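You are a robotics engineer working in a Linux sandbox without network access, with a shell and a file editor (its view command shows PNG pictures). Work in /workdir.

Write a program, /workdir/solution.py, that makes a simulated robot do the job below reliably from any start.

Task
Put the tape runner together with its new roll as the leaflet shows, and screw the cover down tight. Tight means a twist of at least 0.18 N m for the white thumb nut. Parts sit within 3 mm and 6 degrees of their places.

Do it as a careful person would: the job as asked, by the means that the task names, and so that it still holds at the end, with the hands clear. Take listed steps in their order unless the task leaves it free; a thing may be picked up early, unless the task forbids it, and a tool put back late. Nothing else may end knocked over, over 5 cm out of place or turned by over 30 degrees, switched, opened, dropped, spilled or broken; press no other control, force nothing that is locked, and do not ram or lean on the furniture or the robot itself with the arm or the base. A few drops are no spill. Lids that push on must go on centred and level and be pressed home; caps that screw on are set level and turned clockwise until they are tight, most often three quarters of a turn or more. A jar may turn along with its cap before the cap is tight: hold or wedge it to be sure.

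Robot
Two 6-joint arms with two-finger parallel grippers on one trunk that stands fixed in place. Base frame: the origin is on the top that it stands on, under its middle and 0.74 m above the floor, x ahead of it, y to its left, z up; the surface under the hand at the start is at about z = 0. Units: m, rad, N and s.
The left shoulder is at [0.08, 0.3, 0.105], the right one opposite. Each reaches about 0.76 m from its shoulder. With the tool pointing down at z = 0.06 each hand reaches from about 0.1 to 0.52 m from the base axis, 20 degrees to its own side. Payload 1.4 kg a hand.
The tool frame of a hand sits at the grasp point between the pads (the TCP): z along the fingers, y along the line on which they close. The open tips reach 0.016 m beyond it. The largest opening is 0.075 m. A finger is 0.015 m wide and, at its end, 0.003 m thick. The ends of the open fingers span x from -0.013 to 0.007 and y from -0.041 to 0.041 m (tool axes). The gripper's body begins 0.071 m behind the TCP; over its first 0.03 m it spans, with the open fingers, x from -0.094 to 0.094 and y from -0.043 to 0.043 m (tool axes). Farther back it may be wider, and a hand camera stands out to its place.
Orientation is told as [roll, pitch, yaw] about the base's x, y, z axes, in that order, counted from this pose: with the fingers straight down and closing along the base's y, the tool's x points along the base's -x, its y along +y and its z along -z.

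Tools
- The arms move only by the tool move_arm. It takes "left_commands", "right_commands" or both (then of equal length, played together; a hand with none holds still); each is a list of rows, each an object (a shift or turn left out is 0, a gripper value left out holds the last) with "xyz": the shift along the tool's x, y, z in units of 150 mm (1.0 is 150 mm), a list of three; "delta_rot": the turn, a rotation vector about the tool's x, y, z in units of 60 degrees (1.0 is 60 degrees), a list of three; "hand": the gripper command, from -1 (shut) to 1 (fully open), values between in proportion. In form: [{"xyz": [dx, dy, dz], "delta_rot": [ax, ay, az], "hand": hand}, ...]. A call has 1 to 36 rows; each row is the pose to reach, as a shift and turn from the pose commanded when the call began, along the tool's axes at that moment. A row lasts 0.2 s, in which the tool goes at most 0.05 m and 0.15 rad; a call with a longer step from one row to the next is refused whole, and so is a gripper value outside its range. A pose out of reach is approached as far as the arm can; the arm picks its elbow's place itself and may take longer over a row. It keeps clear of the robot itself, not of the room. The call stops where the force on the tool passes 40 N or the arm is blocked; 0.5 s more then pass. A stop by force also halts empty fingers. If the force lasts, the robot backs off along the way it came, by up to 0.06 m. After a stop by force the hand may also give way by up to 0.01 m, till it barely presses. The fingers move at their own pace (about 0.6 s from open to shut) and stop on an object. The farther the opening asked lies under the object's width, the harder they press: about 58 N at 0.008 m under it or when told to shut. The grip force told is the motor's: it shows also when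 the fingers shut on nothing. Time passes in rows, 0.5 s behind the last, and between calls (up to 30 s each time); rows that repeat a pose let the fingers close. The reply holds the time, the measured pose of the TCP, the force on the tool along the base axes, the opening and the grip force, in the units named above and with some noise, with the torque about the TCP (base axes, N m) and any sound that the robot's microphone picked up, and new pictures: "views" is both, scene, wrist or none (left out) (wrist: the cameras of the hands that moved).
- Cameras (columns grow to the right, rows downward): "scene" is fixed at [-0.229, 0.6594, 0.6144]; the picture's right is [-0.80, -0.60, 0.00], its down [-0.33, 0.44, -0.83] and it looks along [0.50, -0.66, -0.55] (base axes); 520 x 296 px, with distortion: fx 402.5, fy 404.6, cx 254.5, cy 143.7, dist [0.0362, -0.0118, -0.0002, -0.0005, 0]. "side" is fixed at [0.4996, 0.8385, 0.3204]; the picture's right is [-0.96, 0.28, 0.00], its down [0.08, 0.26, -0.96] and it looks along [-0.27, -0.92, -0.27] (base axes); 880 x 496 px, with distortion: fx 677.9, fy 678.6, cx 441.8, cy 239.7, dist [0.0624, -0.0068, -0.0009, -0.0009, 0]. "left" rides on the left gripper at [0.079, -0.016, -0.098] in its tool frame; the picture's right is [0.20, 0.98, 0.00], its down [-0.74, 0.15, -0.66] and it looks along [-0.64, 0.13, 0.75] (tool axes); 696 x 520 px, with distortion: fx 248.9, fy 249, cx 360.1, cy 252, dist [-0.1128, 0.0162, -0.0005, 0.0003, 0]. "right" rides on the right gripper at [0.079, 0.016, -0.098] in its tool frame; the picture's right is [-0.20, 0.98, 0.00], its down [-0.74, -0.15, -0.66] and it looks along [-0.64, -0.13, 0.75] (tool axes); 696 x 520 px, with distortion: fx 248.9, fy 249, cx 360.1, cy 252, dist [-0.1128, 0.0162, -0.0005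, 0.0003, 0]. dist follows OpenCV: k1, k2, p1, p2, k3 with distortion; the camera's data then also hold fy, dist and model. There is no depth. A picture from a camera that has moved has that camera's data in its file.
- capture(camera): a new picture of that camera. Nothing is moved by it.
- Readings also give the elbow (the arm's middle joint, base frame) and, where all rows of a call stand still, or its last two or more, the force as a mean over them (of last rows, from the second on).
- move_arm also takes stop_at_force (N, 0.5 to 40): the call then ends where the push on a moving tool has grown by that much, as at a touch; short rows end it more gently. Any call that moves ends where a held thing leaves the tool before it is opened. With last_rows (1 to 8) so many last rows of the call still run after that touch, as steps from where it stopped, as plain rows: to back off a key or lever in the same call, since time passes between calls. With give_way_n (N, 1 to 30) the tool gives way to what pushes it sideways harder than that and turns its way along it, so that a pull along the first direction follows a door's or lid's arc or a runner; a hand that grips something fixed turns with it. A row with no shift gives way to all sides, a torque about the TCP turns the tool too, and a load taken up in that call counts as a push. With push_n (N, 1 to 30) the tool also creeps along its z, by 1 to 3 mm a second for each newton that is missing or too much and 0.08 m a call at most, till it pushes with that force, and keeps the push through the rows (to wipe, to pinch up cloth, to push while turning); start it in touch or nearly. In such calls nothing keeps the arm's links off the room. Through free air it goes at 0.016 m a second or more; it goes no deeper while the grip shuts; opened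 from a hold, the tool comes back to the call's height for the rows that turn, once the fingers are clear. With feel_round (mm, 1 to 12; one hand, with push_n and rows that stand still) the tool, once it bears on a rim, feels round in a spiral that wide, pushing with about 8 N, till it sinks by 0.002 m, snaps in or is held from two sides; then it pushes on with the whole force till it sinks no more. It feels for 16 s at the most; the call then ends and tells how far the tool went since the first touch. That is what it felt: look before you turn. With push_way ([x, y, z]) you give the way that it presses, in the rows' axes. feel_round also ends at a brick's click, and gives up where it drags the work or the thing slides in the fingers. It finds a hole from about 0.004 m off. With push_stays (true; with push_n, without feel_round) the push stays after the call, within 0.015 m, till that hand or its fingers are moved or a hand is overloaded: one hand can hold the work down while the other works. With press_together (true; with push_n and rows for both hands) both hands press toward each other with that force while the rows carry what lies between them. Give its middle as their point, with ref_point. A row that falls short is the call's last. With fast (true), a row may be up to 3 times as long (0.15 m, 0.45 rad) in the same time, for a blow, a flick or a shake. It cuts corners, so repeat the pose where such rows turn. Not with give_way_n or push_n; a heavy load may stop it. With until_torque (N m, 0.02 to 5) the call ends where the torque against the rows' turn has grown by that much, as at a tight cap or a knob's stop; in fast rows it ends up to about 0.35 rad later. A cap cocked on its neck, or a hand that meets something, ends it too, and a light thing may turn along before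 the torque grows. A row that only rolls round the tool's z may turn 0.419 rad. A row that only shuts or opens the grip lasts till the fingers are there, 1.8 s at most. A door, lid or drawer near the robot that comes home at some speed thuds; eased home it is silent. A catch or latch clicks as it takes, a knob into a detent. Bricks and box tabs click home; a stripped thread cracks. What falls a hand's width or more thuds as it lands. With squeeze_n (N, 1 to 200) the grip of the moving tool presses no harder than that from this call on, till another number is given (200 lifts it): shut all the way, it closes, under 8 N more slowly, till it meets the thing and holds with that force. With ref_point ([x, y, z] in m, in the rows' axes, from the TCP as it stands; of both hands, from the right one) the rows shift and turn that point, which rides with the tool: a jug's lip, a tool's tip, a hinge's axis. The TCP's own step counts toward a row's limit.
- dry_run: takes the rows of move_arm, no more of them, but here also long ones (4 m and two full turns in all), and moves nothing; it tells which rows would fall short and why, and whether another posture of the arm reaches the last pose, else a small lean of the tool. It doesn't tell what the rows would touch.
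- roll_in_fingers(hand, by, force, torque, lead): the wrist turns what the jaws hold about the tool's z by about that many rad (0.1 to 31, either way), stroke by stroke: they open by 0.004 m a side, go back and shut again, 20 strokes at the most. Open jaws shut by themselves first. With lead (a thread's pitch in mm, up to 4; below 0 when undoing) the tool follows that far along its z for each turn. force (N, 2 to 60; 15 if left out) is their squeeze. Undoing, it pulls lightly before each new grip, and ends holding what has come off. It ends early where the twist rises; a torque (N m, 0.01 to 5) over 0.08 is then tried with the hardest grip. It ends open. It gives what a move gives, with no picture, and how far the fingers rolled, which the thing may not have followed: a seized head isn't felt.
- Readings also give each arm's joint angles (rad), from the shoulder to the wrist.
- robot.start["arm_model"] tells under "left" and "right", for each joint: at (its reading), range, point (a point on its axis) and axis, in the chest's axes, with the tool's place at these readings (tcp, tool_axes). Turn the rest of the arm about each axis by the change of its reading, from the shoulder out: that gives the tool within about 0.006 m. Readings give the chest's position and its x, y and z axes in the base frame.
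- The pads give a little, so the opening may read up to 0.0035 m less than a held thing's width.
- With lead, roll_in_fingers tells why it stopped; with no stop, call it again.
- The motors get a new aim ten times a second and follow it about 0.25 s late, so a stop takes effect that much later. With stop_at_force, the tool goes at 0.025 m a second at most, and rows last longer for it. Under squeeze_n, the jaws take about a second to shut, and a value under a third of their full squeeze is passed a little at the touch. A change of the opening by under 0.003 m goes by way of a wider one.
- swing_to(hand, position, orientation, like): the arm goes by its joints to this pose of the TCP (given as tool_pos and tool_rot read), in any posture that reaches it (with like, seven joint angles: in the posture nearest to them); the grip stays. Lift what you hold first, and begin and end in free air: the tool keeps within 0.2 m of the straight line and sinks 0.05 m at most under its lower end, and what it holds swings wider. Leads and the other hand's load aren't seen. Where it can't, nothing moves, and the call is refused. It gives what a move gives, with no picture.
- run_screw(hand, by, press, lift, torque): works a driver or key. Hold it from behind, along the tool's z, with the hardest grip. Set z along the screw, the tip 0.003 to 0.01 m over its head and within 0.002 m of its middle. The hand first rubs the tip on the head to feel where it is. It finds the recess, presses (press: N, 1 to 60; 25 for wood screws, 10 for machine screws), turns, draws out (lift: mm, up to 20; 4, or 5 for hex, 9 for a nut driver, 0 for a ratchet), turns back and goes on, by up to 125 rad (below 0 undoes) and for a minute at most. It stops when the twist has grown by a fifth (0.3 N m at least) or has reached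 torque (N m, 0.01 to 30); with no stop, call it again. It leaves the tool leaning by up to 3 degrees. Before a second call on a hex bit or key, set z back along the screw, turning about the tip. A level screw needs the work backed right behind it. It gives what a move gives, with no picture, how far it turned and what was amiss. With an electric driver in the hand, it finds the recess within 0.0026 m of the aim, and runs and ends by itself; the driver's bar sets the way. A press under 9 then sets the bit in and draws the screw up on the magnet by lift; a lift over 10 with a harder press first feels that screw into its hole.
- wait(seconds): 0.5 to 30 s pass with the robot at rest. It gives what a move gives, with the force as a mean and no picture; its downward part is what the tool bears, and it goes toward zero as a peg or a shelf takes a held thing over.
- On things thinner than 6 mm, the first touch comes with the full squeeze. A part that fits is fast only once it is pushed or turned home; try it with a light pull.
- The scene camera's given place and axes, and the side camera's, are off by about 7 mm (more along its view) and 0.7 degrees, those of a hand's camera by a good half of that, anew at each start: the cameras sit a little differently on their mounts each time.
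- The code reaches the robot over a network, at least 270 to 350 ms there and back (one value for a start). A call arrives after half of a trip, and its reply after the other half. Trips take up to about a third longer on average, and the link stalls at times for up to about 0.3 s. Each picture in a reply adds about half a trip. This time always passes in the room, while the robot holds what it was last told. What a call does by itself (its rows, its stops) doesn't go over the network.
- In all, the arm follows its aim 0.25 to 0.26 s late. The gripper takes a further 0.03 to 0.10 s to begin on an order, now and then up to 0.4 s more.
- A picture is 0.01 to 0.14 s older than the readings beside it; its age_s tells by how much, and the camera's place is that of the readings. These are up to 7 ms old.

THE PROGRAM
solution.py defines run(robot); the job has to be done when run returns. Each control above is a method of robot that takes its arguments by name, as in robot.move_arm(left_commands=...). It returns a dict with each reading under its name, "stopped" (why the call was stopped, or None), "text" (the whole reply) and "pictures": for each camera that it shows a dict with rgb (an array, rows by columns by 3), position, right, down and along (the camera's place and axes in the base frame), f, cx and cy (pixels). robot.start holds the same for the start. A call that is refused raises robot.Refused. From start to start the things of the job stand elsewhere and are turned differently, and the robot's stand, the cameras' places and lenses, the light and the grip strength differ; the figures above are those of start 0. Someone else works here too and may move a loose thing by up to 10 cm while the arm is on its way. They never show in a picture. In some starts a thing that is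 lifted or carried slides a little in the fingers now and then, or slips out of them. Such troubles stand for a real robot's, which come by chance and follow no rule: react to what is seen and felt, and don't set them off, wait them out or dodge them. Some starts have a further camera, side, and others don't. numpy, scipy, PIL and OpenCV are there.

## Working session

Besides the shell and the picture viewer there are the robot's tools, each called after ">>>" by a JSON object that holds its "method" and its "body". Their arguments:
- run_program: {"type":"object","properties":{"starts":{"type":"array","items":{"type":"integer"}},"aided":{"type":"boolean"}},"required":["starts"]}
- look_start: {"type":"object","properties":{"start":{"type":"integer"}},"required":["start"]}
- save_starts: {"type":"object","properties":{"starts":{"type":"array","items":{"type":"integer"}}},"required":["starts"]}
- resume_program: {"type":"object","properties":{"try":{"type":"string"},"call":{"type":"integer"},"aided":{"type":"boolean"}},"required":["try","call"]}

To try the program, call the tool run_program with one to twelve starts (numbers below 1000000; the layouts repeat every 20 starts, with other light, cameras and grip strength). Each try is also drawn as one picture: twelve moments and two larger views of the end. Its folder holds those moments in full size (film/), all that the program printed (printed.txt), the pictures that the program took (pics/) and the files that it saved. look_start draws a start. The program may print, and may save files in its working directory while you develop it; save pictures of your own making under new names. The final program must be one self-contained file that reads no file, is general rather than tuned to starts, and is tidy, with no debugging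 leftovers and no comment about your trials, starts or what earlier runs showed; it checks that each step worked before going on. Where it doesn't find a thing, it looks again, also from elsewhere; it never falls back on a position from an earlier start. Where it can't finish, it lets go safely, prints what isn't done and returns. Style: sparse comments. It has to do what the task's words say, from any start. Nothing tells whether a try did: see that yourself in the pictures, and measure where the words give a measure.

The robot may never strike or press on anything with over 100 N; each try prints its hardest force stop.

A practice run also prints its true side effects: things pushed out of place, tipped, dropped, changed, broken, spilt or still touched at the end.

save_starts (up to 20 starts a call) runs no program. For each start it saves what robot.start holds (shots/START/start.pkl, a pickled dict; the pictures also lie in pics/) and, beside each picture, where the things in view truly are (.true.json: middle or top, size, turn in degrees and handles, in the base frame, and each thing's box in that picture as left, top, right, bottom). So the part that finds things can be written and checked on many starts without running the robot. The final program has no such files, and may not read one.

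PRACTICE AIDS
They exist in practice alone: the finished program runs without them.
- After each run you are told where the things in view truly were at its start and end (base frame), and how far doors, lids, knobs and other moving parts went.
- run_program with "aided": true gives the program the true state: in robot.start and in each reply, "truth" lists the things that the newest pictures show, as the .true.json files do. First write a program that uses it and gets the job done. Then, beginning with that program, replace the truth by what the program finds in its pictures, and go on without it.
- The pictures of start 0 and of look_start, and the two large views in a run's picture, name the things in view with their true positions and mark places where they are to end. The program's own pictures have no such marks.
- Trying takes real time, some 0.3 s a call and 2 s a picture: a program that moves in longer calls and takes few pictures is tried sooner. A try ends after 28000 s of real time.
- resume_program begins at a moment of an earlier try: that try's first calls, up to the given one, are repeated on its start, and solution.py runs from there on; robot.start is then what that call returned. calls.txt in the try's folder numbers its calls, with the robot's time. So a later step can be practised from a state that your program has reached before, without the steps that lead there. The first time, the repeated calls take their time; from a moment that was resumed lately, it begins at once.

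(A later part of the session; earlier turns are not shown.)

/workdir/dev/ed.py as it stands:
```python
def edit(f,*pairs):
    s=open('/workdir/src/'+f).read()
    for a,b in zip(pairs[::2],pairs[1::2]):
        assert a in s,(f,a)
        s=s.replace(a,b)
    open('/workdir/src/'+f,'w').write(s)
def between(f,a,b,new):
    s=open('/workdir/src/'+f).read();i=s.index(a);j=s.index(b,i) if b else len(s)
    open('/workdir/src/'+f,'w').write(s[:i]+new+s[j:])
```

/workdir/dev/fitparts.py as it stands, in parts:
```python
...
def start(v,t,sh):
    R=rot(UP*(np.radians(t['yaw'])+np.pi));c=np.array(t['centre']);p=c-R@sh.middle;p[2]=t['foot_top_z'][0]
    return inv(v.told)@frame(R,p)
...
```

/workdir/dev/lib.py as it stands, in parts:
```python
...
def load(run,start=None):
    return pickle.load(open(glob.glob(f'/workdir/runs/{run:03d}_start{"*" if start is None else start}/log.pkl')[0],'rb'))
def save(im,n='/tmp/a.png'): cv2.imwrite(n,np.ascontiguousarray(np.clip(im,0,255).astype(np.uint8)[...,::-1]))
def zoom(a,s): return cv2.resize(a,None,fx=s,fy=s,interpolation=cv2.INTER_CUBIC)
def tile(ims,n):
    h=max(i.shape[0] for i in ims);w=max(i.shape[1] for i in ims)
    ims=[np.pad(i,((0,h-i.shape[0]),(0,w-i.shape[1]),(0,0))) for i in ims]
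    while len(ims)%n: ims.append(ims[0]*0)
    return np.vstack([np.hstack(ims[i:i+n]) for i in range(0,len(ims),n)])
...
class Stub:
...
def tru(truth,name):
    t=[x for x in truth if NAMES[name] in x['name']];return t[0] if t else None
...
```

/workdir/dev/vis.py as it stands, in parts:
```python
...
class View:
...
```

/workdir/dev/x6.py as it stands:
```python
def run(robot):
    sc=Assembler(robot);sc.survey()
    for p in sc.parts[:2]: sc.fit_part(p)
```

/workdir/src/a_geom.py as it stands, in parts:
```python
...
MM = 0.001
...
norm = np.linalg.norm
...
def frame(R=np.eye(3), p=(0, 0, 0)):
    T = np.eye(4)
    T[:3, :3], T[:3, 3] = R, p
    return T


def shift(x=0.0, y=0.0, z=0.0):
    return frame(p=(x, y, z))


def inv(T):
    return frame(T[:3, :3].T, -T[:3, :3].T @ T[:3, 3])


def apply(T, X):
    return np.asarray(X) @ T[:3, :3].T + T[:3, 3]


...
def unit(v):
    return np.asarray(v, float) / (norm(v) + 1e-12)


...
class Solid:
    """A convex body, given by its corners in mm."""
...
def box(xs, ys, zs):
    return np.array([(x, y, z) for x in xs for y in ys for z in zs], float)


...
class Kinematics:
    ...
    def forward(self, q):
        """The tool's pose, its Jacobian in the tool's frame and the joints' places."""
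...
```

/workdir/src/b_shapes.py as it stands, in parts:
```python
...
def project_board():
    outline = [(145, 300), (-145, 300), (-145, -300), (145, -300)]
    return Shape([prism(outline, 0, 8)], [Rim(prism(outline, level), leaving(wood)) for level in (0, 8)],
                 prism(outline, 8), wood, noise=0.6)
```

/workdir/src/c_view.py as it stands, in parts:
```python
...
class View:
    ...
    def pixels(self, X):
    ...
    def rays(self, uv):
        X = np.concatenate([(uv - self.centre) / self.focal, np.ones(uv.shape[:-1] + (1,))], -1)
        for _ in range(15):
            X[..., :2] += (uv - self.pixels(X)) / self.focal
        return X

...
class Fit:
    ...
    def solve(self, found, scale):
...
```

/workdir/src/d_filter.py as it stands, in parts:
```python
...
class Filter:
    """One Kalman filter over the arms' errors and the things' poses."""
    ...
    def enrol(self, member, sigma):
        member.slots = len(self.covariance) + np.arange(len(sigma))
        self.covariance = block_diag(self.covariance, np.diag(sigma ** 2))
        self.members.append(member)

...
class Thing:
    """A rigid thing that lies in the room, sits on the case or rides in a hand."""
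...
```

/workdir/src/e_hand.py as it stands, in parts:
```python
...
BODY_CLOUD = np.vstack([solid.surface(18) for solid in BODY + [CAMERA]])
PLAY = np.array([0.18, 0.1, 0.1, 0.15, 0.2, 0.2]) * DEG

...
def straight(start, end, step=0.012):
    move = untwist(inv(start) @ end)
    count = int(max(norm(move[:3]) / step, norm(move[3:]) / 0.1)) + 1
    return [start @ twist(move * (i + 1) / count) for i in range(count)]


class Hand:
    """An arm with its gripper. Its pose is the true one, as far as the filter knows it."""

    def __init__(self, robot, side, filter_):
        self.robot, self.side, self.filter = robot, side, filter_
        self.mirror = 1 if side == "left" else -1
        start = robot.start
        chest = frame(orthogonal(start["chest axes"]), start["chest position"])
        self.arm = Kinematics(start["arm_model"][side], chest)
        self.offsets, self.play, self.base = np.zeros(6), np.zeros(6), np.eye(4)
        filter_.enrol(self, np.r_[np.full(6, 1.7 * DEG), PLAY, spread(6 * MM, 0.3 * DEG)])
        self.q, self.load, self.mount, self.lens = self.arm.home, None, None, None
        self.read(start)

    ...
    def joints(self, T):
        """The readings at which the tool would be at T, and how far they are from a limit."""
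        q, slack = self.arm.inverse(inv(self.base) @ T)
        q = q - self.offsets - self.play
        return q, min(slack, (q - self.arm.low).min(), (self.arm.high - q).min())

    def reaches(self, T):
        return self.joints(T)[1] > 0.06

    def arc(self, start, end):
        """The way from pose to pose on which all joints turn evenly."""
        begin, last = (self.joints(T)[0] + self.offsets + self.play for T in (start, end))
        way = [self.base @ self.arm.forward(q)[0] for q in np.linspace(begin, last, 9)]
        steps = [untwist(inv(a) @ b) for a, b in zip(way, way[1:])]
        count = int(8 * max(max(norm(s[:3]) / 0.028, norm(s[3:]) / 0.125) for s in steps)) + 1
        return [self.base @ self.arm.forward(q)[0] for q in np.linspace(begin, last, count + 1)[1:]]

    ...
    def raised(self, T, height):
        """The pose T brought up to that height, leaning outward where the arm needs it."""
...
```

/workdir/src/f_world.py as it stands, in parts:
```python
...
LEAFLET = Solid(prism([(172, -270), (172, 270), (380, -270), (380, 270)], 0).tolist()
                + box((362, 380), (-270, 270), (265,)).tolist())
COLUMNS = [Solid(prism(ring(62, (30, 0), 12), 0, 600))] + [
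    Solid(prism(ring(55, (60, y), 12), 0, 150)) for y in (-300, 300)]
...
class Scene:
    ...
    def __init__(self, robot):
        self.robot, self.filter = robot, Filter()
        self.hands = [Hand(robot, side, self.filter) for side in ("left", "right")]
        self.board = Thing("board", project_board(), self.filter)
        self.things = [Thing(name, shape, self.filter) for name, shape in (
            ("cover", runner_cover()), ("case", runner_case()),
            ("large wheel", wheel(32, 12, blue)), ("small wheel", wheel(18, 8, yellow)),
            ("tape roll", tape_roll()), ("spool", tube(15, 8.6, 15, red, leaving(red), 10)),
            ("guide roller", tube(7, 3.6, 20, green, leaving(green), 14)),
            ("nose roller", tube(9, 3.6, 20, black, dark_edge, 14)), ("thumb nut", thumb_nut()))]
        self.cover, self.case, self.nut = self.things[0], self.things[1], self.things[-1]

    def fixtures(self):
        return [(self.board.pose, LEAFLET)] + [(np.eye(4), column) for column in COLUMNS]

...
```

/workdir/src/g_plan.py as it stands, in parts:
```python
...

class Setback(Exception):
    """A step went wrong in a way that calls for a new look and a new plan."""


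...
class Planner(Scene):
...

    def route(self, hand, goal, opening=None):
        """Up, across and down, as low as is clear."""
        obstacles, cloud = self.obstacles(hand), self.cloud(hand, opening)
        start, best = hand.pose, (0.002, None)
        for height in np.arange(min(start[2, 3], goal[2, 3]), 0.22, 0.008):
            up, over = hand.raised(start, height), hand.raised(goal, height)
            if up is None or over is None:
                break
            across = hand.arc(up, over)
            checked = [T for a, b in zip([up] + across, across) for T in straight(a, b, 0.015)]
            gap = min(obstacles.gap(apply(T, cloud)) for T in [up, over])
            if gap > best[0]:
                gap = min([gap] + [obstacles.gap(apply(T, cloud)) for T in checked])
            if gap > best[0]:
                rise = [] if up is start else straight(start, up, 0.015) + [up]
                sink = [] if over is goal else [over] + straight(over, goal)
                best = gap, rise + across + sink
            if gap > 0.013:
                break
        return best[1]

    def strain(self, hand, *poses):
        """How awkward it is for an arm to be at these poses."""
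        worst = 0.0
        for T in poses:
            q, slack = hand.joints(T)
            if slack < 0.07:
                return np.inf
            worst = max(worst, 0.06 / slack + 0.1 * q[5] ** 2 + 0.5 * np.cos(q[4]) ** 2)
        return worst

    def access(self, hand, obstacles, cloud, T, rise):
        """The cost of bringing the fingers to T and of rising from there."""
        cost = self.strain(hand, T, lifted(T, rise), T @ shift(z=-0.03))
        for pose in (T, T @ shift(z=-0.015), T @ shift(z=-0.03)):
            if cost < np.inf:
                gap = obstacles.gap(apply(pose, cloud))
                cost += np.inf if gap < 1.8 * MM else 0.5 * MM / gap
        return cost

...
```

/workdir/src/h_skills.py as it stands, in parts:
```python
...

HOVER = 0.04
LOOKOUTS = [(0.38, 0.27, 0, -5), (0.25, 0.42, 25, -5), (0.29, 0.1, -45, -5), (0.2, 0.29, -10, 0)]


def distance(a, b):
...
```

View /tmp/a.png

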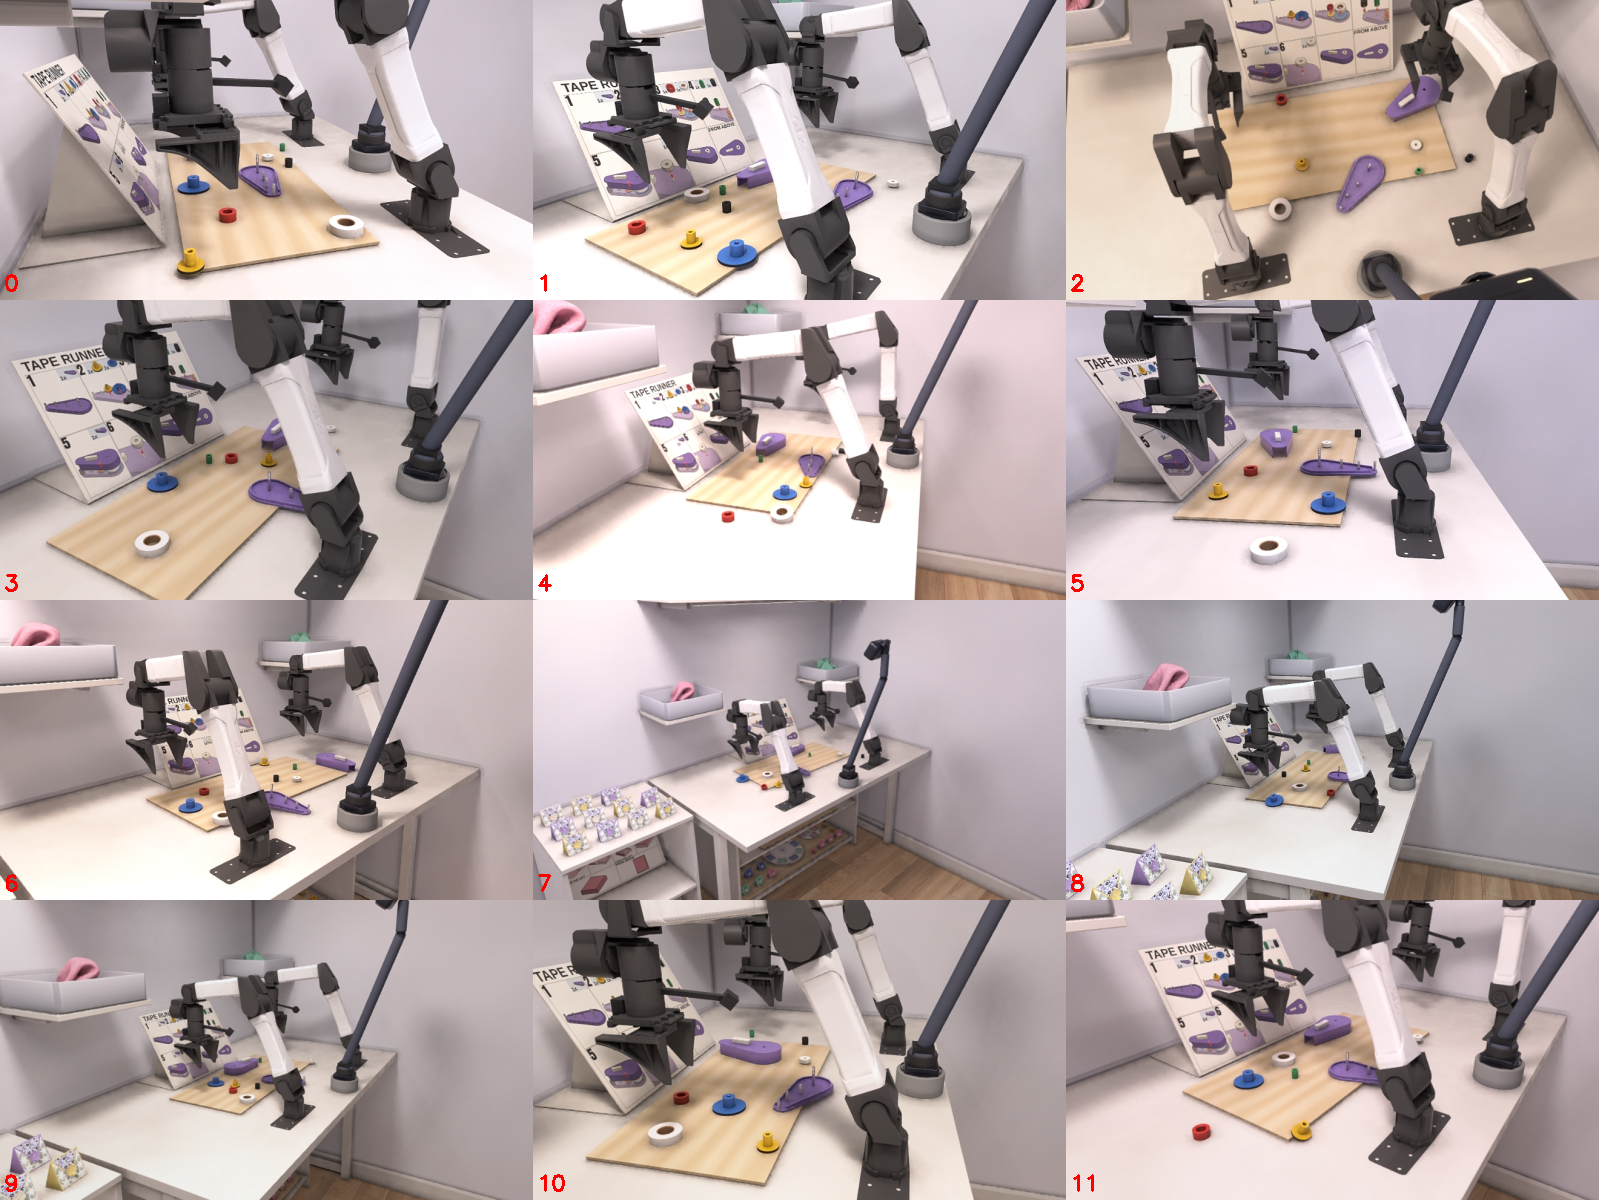

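View /tmp/b.png

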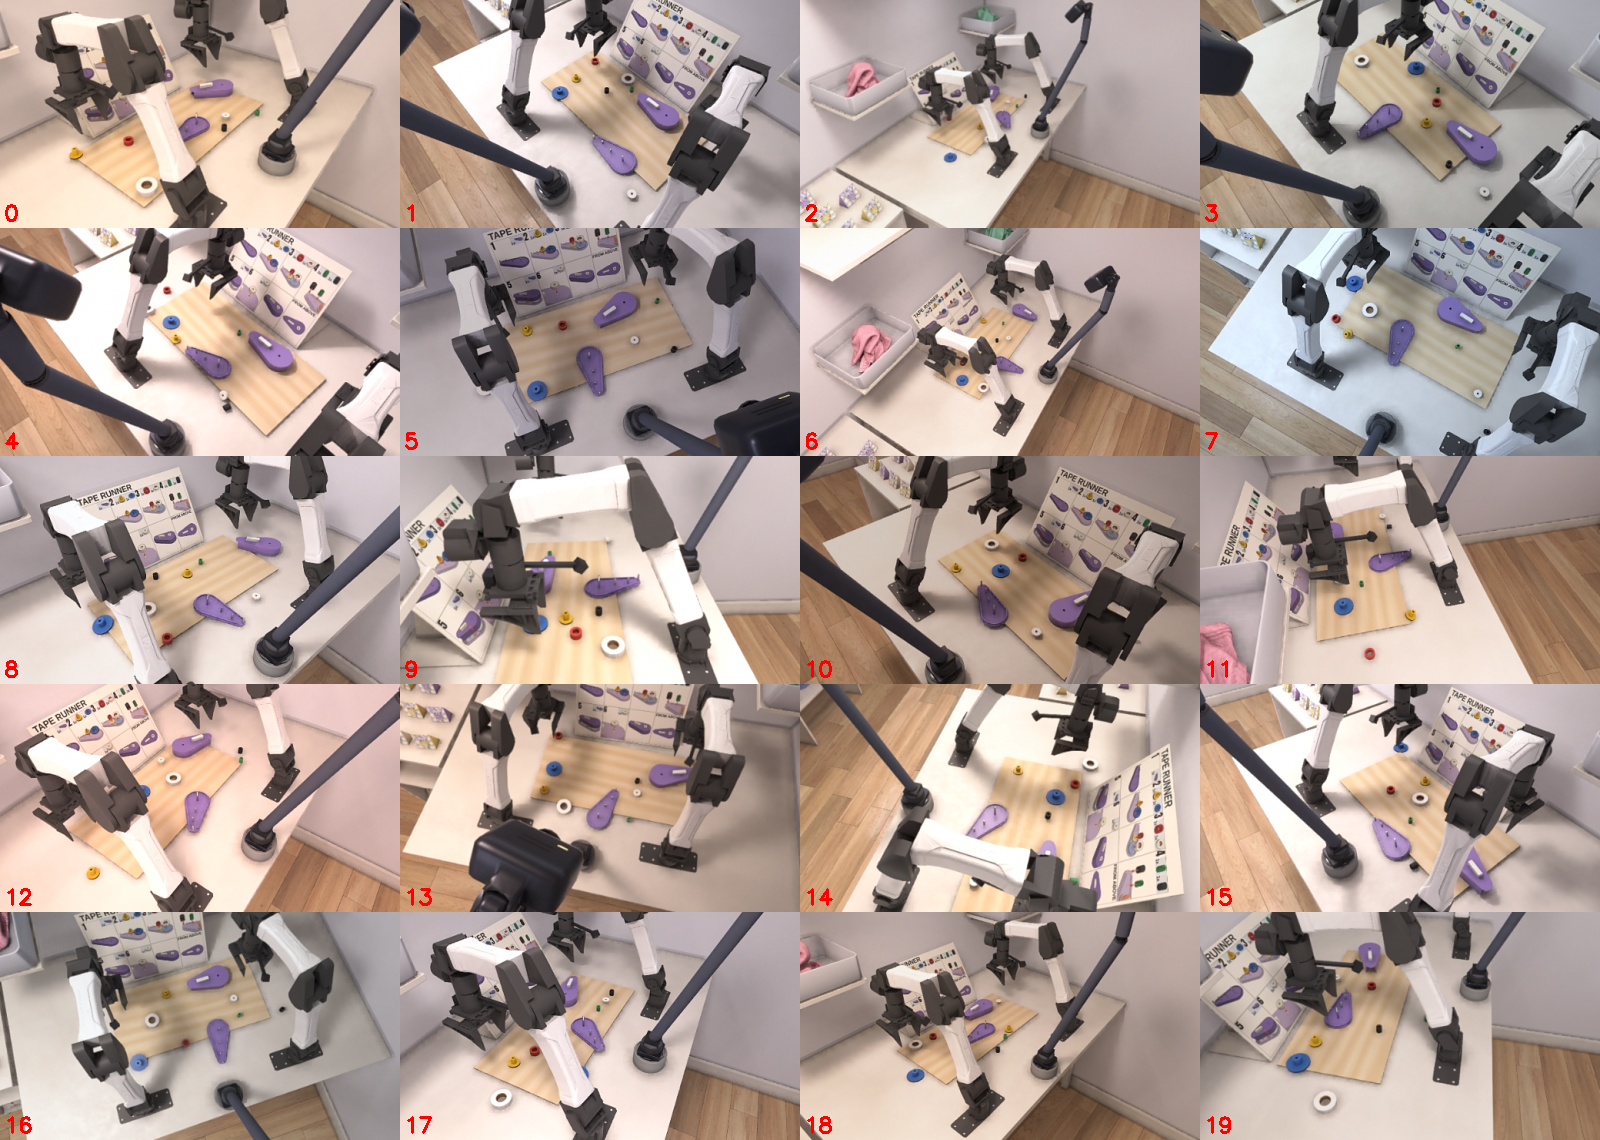

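```bash
cd /workdir/dev; python - <<'E'
from lib import *
import json
a=cv2.imread('/workdir/shots/6/pics/000_side.png')[...,::-1];b=cv2.imread('/workdir/shots/6/pics/000_scene.png')[...,::-1]
print(a.shape,b.shape)
save(tile([zoom(a,1.5),zoom(b,2.5)],1))
for s in range(20):
    st=pickle.load(open(f'/workdir/shots/{s}/start.pkl','rb'));T=json.load(open(f'/workdir/shots/{s}/pics/000_scene.true.json'))['things']
    print(s,tru(T,'board')['centre'],tru(T,'board')['yaw'],[t['centre'] for t in T if t['name']=='leaflet'],np.round(st['left_tool_pos'],2),np.round(st['right_tool_pos'],2),np.round(st['pictures']['side']['position'],2),np.round(st['pictures']['scene']['position'],2),[t['name'] for t in T[11:]])
E
```

```text
(496, 880, 3) (296, 520, 3)
0 [0.32, 0.04, 0.004] -90.0 [[0.586, 0.045, 0.133]] [0.4  0.3  0.13] [ 0.39 -0.22  0.13] [0.5  0.84 0.32] [-0.23  0.66  0.61] []
1 [0.37, 0.09, 0.004] -90.0 [[0.633, 0.11, 0.133]] [0.4  0.3  0.14] [ 0.39 -0.22  0.13] [-0.19  0.72  0.37] [-0.1  -0.32  0.81] []
2 [0.362, 0.036, 0.004] -91.0 [[0.638, 0.027, 0.133]] [0.4  0.3  0.13] [ 0.39 -0.22  0.13] [-0.1   0.13  1.01] [-0.48  1.27  1.02] []
3 [0.363, 0.214, 0.004] -90.0 [[0.633, 0.186, 0.133]] [0.4  0.3  0.13] [ 0.31 -0.3   0.13] [-0.12  0.81  0.46] [-0.12 -0.28  0.87] []
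4 [0.372, 0.13, 0.004] -91.0 [[0.639, 0.172, 0.133]] [0.4  0.3  0.13] [ 0.31 -0.3   0.13] [-0.04  1.26  0.49] [-0.13 -0.28  0.88] []
5 [0.321, 0.019, 0.004] -91.0 [[0.585, 0.04, 0.133]] [0.4  0.3  0.13] [ 0.39 -0.22  0.13] [0.14 0.93 0.33] [-0.1   0.18  0.97] []
6 [0.375, 0.0, 0.004] -90.0 [[0.635, -0.01, 0.133]] [0.4  0.3  0.14] [ 0.4  -0.3   0.13] [-0.52  0.83  0.46] [-0.27  0.92  1.35] []
7 [0.37, 0.014, 0.004] -91.0 [[0.635, -0.01, 0.133]] [0.4  0.3  0.13] [ 0.4  -0.3   0.13] [-1.12  1.43  0.92] [ 0.09 -0.01  1.02] []
8 [0.37, -0.01, 0.004] -90.0 [[0.636, -0.018, 0.133]] [0.4  0.3  0.13] [ 0.4  -0.3   0.13] [-0.2   1.48  0.59] [-0.25  0.46  0.73] []
9 [0.363, 0.088, 0.004] -88.0 [[0.632, 0.108, 0.133]] [0.4  0.3  0.13] [ 0.39 -0.22  0.13] [-0.46  1.39  0.56] [0.3  0.77 0.57] []
10 [0.37, 0.09, 0.004] -90.0 [[0.641, 0.048, 0.133]] [0.4  0.3  0.13] [ 0.39 -0.22  0.13] [0.07 0.85 0.38] [-0.15 -0.39  0.8 ] []
11 [0.37, 0.14, 0.004] -90.0 [[0.631, 0.165, 0.133]] [0.4  0.3  0.14] [ 0.31 -0.3   0.13] [-0.17  0.87  0.44] [0.35 0.81 0.74] []
12 [0.37, -0.01, 0.004] -90.0 [[0.628, -0.007, 0.133]] [0.4  0.3  0.12] [ 0.4  -0.3   0.13] [0.3  0.84 0.52] [-0.14  0.54  0.8 ] []
13 [0.32, -0.06, 0.004] -90.0 [[0.587, -0.068, 0.133]] [0.39 0.22 0.13] [ 0.4  -0.3   0.13] [0.17 0.77 0.31] [-0.14 -0.09  0.97] []
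14 [0.37, -0.01, 0.004] -90.0 [[0.643, 0.001, 0.133]] [0.4  0.3  0.11] [ 0.4  -0.3   0.13] [-0.04  0.78  0.52] [ 0.41 -0.51  0.86] []
15 [0.322, 0.024, 0.004] -89.0 [[0.59, 0.039, 0.133]] [0.4  0.3  0.12] [ 0.39 -0.22  0.13] [-0.06  0.81  0.53] [-0.17 -0.52  0.78] []
16 [0.37, 0.04, 0.004] -90.0 [[0.634, 0.102, 0.133]] [0.4  0.3  0.13] [ 0.39 -0.22  0.13] [0.28 0.84 0.32] [0.06 0.11 1.01] []
17 [0.312, -0.042, 0.004] -91.0 [[0.582, -0.079, 0.133]] [0.39 0.22 0.13] [ 0.4  -0.3   0.13] [ 0.   -0.03  1.01] [-0.09  0.64  0.68] []
18 [0.37, -0.01, 0.004] -90.0 [[0.635, -0.01, 0.133]] [0.4  0.3  0.13] [ 0.4  -0.3   0.13] [-0.33 -0.55  0.35] [-0.4   0.8   0.84] []
19 [0.37, 0.14, 0.004] -90.0 [[0.633, 0.223, 0.133]] [0.4  0.3  0.13] [ 0.31 -0.3   0.13] [-0.16  1.73  0.45] [0.09 0.88 0.68] []
```

View /tmp/a.png

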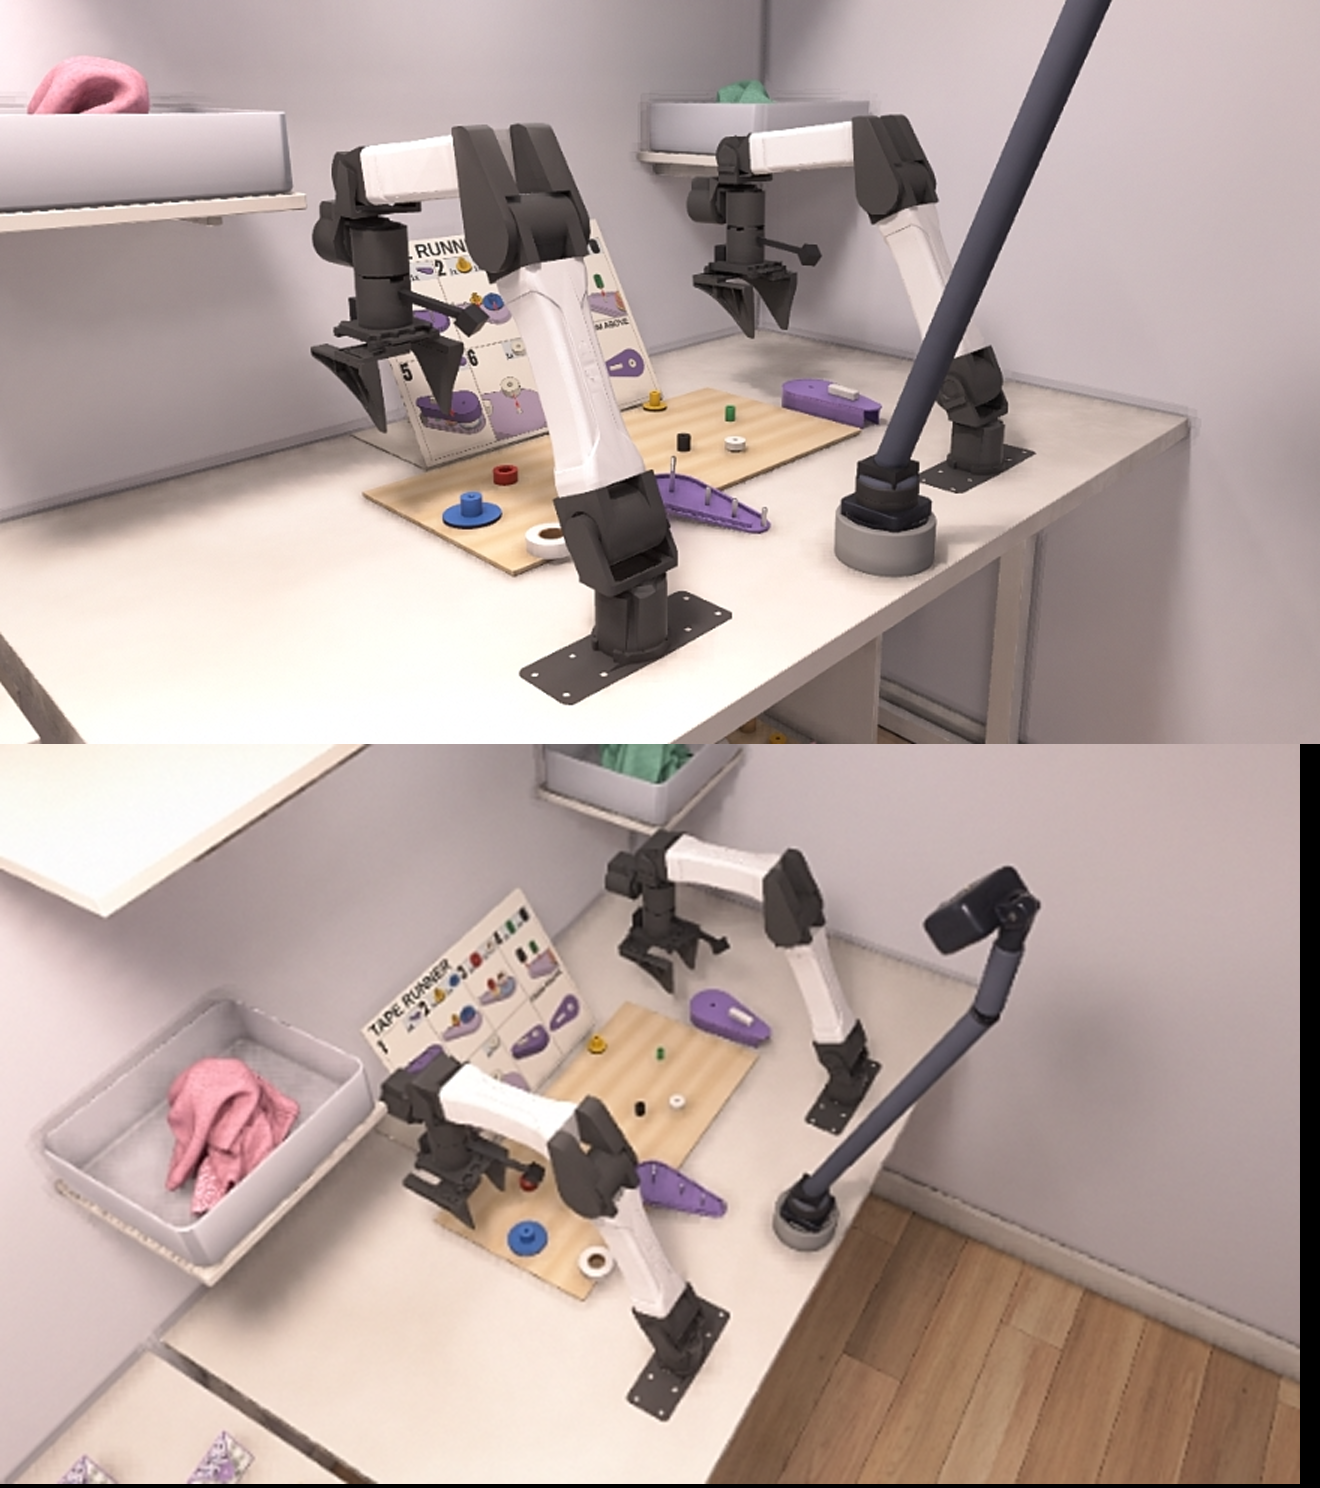

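```bash
cd /workdir/dev; cat > shelf.py <<'E'
from lib import *
import json
np.set_printoptions(precision=3,suppress=True,linewidth=200)
def V(s,c): return View(pickle.load(open(f'/workdir/shots/{s}/start.pkl','rb'))['pictures'][c])
def ray(v,u): return v.told[:3,3],unit(v.told[:3,:3]@v.rays(np.array([u],float))[0])
def tri(*rs):
    A=sum(np.eye(3)-np.outer(d,d) for o,d in rs);b=sum((np.eye(3)-np.outer(d,d))@o for o,d in rs);return np.linalg.solve(A,b)
def at(r,z): return r[0]+r[1]*(z-r[0][2])/r[1][2]
if __name__=='__main__':
    a,b=V(6,'side'),V(6,'scene')
    A=lambda x,y:ray(a,(x/1.5,y/1.5));B=lambda x,y:ray(b,(x/2.5,(y-744)/2.5))
    p=tri(A(305,197),B(386,1103));print('inner front',p,'outer front',at(B(209,1279),p[2]),'outer back',at(B(52,1183),p[2]))
    print('bin',tri(A(284,112),B(363,1068)))
    print('right back',tri(A(638,153),B(537,792)),'front',at(B(655,832),p[2]))
    print('table corner',tri(A(1195,416),B(975,990)),'left back',at(B(160,1342),0),'back right',at(A(765,330),0))
E
python shelf.py
```

```text
inner front [0.474 0.347 0.344] outer front [0.469 0.645 0.344] outer back [0.736 0.645 0.344]
bin [0.476 0.361 0.426]
right back [ 0.735 -0.368  0.342] front [ 0.48  -0.388  0.344]
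table corner [-0.066 -0.692 -0.007] left back [0.702 0.662 0.   ] back right [ 0.677 -0.616  0.   ]
```

```bash
cd /workdir/dev; cat > shelf2.py <<'E'
from shelf import *
ims=[]
def line(im,v,a,b,s,c):
    X=apply(inv(v.told),np.linspace(a,b,60));ok=(X[:,2]>.05)&(norm(X[:,:2],axis=1)<1.1*X[:,2]);uv=(v.pixels(X)+.5)*s
    for i in range(59):
        if ok[i] and ok[i+1]: cv2.line(im,tuple(uv[i].astype(int)),tuple(uv[i+1].astype(int)),c,1,cv2.LINE_AA)
for s,c in ((3,'side'),(4,'side'),(9,'side'),(0,'side'),(7,'side'),(19,'side'),(2,'scene'),(5,'side'),(13,'side'),(17,'side'),(18,'side'),(15,'side')):
    v=V(s,c);T=json.load(open(f'/workdir/shots/{s}/pics/000_scene.true.json'))['things'];o=np.array(tru(T,'board')['centre'])*[1,1,0]
    im=cv2.imread(f'/workdir/shots/{s}/pics/000_{c}.png')[...,::-1];k=660/im.shape[1];im=np.ascontiguousarray(cv2.resize(im,None,fx=k,fy=k,interpolation=cv2.INTER_AREA))
    for m in (1,-1):
        P=np.array([(.1,.36*m,.344),(.36,.36*m,.344),(.36,.66*m,.344),(.1,.66*m,.344)])+o
        for a,b in zip(P,np.roll(P,1,0)): line(im,v,a,b,k,(255,0,0))
    P=np.array([(-.43,-.67,0),(.35,-.67,0),(.35,.67,0),(-.43,.67,0)])+o
    for a,b in zip(P,np.roll(P,1,0)): line(im,v,a,b,k,(0,160,0))
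    cv2.putText(im,str(s),(4,360),0,.7,(255,0,0),2);ims.append(im)
save(tile(ims,3))
st=pickle.load(open('/workdir/shots/0/start.pkl','rb'));h=Hand(Stub(st),'left',Filter());print(apply(inv(h.pose),h.places)*1000)
E
python shelf2.py
```

```text
[[ 338.982    5.027   66.559]
 [ 318.86     4.617   25.721]
 [ 206.809    2.234 -213.371]
 [ -43.939   -0.423 -240.332]
 [ -83.45    -0.362 -166.277]
 [ -44.014    0.026 -131.032]]
```

View /tmp/a.png

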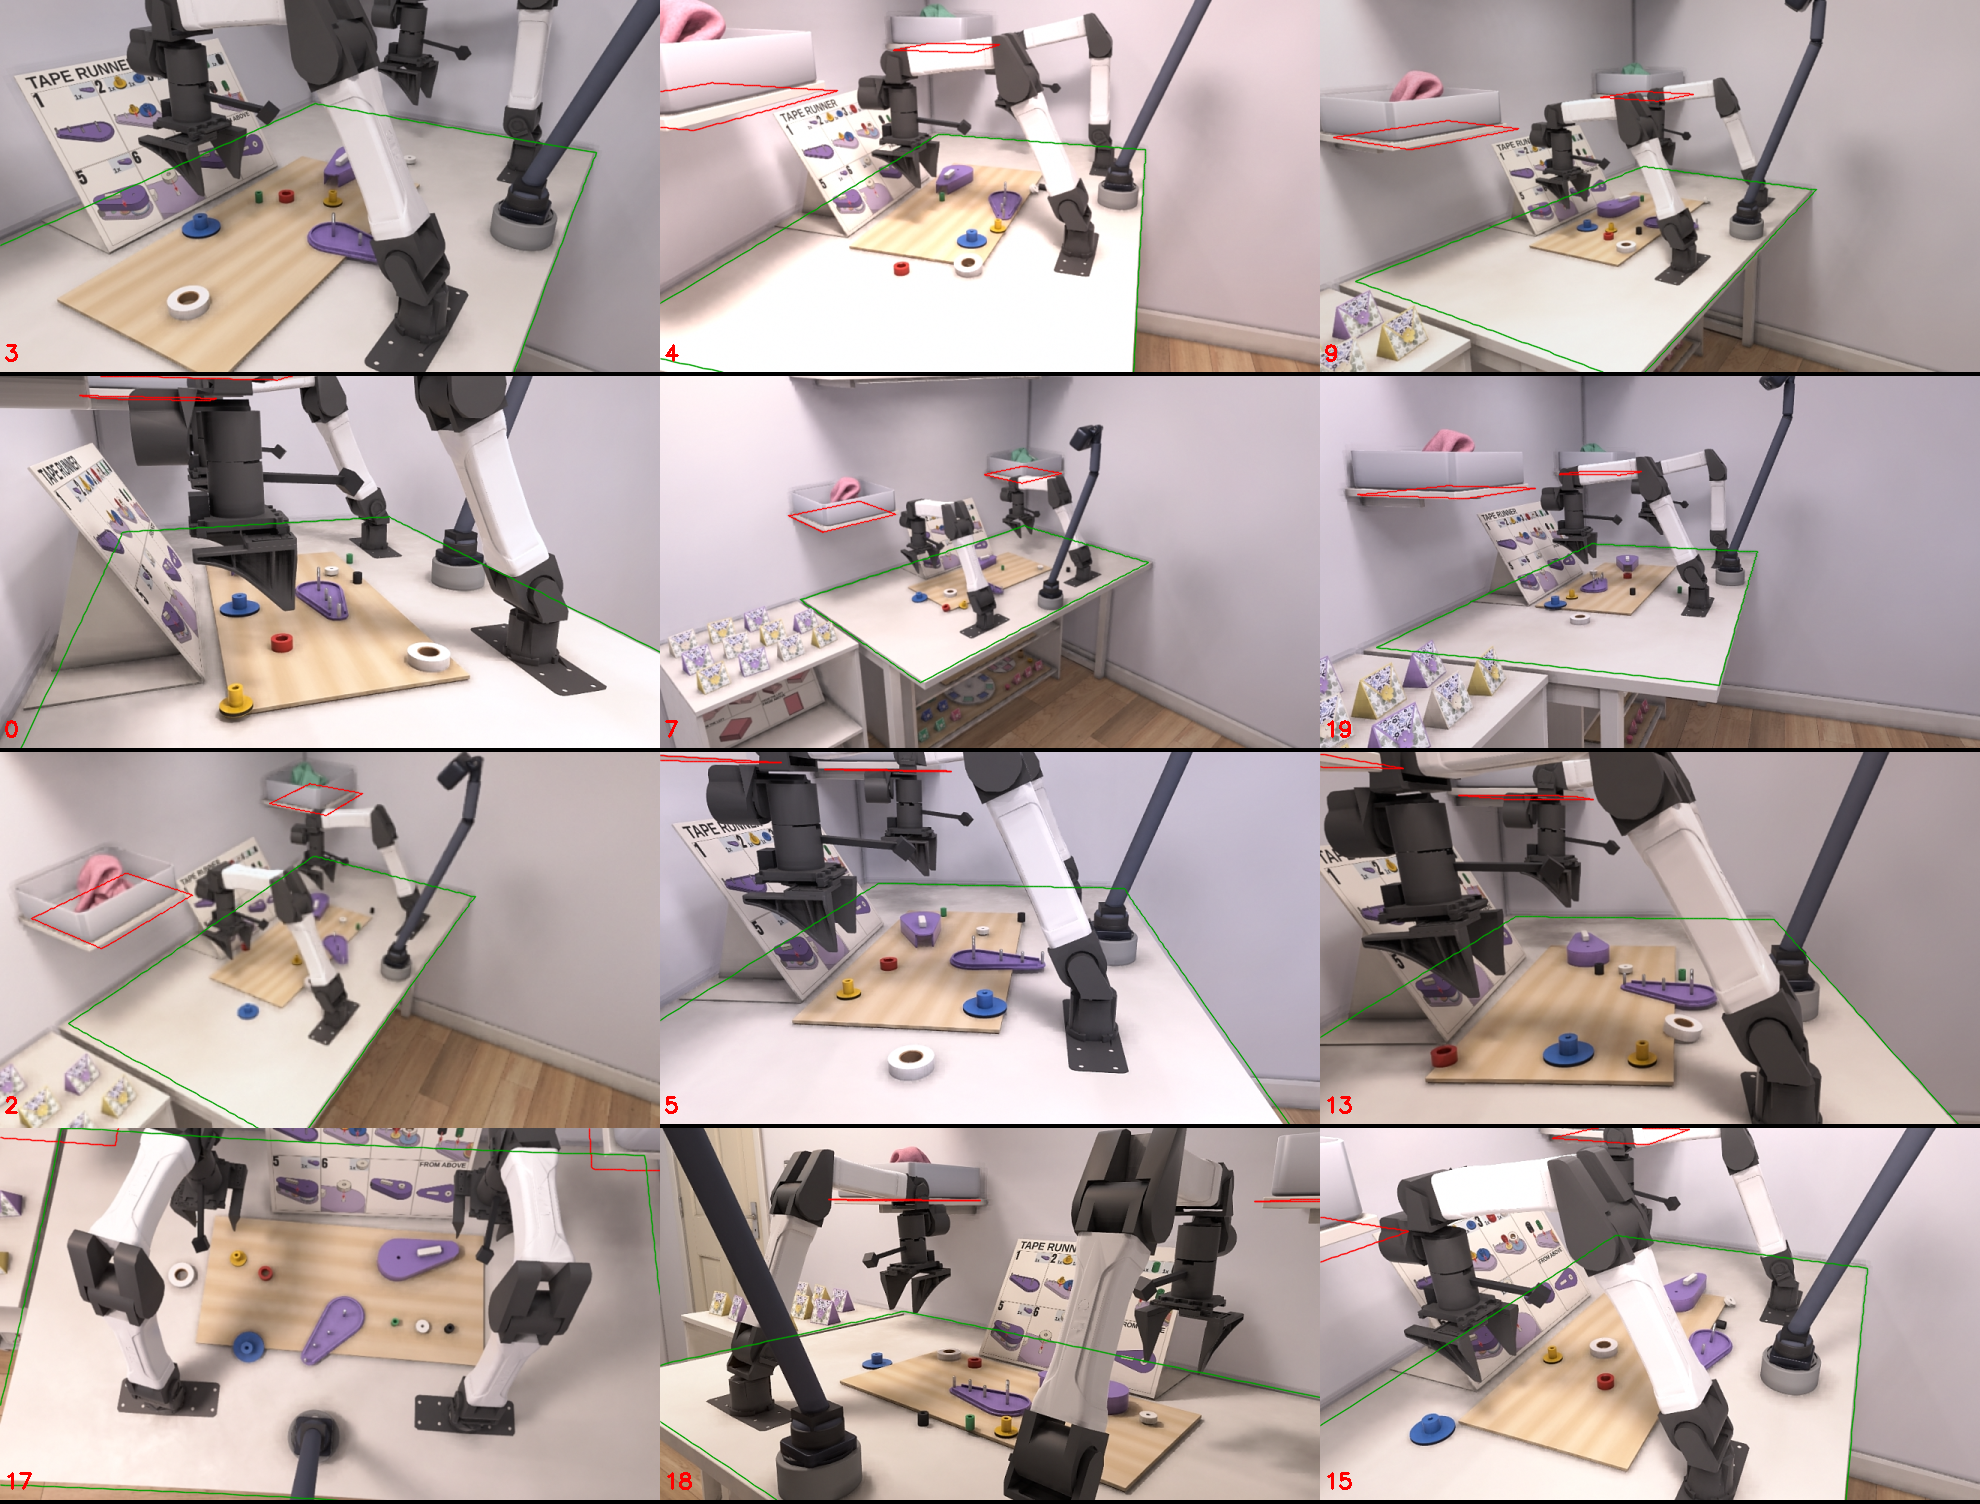

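```bash
cd /workdir; python - <<'E'
import sys; sys.path.insert(0,'/workdir/dev')
from ed import *
edit('e_hand.py','''PLAY = np''','''# The wall shelves and the walls, as boxes in the board's frame.
ROOM = np.array([[(0.092, 0.338, 0.32), (1, 1, 1)], [(0.092, -1, 0.32), (1, -0.338, 1)],
                 [(-1, -1, 0), (1, -0.635, 1)], [(0.33, -1, 0), (1, 1, 1)]])
PLAY = np''',
'''def __init__(self, robot, side, filter_):
        self.robot, self.side, self.filter = robot, side, filter_''','''def __init__(self, robot, side, board):
        self.robot, self.side, self.board, self.filter = robot, side, board, board.filter''',
'filter_.enrol(self, np.r_[np.full','self.filter.enrol(self, np.r_[np.full',
'''    def reaches(self, T):
        return self.joints(T)[1] > 0.06
''','''    def headroom(self, q):
        """How far the forearm and the wrist are from the shelves and the walls."""
        places = self.arm.forward(q + self.offsets)[2]
        X = apply(inv(self.board.pose) @ self.base, np.vstack([np.linspace(*places[2:4], 7), places[4]]))[:, None]
        return norm(X - np.clip(X, ROOM[:, 0], ROOM[:, 1]), axis=2).min() - 0.045

    def reaches(self, T):
        q, slack = self.joints(T)
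        return slack > 0.06 and self.headroom(q) > 0
''')
edit('f_world.py','''        self.hands = [Hand(robot, side, self.filter) for side in ("left", "right")]
        self.board = Thing("board", project_board(), self.filter)
''','''        self.board = Thing("board", project_board(), self.filter)
        self.hands = [Hand(robot, side, self.board) for side in ("left", "right")]
''','''COLUMNS = [''','''WALL = Solid(box((-500, 400), (-900, -640), (0, 500)))
COLUMNS = [''','[(self.board.pose, LEAFLET)]','[(self.board.pose, LEAFLET), (self.board.pose, WALL)]')
edit('g_plan.py','''            if slack < 0.07:
                return np.inf
            worst = max(worst, 0.06 / slack + 0.1 * q[5] ** 2 + 0.5 * np.cos(q[4]) ** 2)''','''            room = slack > 0.07 and hand.headroom(q)
            if room < 3 * MM:
                return np.inf
            worst = max(worst, 0.06 / slack + 0.1 * q[5] ** 2 + 0.5 * np.cos(q[4]) ** 2 + np.exp(-room / 0.012))''',
'T @ shift(z=-0.03))\n        for pose','T @ shift(z=-HOVER))\n        for pose',
'class Setback','HOVER = 0.04\n\n\nclass Setback')
edit('h_skills.py','HOVER = 0.04\n','')
between('g_plan.py','    def route(','    def strain(','''    def crossings(self, hand, up, over):
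        """Ways from one raised pose to another: direct, or drawn in toward the shoulder."""
        direct = hand.arc(up, over)
        yield direct
        for T, pull in product((direct[len(direct) // 2], over, up), (0.05, 0.1)):
            via = shift(*unit((hand.arm.waist - T[:3, 3]) * [1, 1, 0]) * pull) @ T
            if hand.reaches(via):
                yield hand.arc(up, via) + hand.arc(via, over)

    def route(self, hand, goal, opening=None):
        """Up, across and down, as low as is clear."""
        obstacles, cloud = self.obstacles(hand), self.cloud(hand, opening)
        start, best = hand.pose, (0.002, None)
        for height in np.arange(min(start[2, 3], goal[2, 3]), 0.22, 0.008):
            up, over = hand.raised(start, height), hand.raised(goal, height)
            if up is None or over is None:
                break
            ends = min(obstacles.gap(apply(T, cloud)) for T in (up, over))
            for across in self.crossings(hand, up, over) if ends > best[0] else []:
                if min(hand.headroom(hand.joints(T)[0]) for T in across) < -3 * MM:
                    continue
                checked = [T for a, b in zip([up] + across, across) for T in straight(a, b, 0.015)]
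                gap = min([ends] + [obstacles.gap(apply(T, cloud)) for T in checked])
                if gap > best[0]:
                    rise = [] if up is start else straight(start, up, 0.015) + [up]
                    sink = [] if over is goal else [over] + straight(over, goal)
                    best = gap, rise + across + sink
                if gap > 0.013 or height < 0.1:
                    break
            if best[0] > 0.013:
                break
        return best[1]

''')
E
dev/build.sh dev dev/x6.py
```

```text
1712 solution.py
```

>>> {"method": "run_program", "body": {"starts": [0], "aided": true}}

```text
start 0: the program ran to its end; ended at 96 s after 50 calls; force stops 0; side effects: none; picture: runs/009_start0/film.png
truly, at the start (base frame, m): tape runner case middle [0.28, 0.048, 0.033], turned -90.0 degrees; large drive wheel middle [0.424, 0.046, 0.021], turned -133.0 degrees; small drive wheel middle [0.459, 0.333, 0.021], turned -79.0 degrees; new tape roll middle [0.21, 0.296, 0.016], turned 146.0 degrees; red winding spool middle [0.384, 0.203, 0.016], turned -56.0 degrees; black nose roller middle [0.195, -0.03, 0.018], turned 76.0 degrees; green guide roller middle [0.16, -0.185, 0.01], turned -94.0 degrees; tape runner cover middle [0.366, -0.196, 0.031], turned -122.0 degrees; white thumb nut middle [0.229, -0.09, 0.015], turned 99.0 degrees; runner project board middle [0.32, 0.04, 0.004], turned -90.0 degrees; leaflet middle [0.586, 0.045, 0.133], turned -90.0 degrees
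truly, at the end (base frame, m): tape runner case middle [0.28, 0.049, 0.033], turned -90.0 degrees; large drive wheel middle [0.28, 0.005, 0.026], turned -119.0 degrees; small drive wheel middle [0.28, 0.056, 0.026], turned -64.0 degrees; new tape roll middle [0.21, 0.296, 0.016], turned 146.0 degrees; red winding spool middle [0.384, 0.203, 0.016], turned -57.0 degrees; black nose roller middle [0.195, -0.03, 0.018], turned 76.0 degrees; green guide roller middle [0.16, -0.185, 0.01], turned -94.0 degrees; tape runner cover middle [0.366, -0.196, 0.031], turned -122.0 degrees; white thumb nut middle [0.229, -0.09, 0.015], turned 99.0 degrees; runner project board middle [0.32, 0.04, 0.004], turned -90.0 degrees; leaflet middle [0.586, 0.045, 0.133], turned -90.0 degrees

calls 50 pics 21 cpu 15
```

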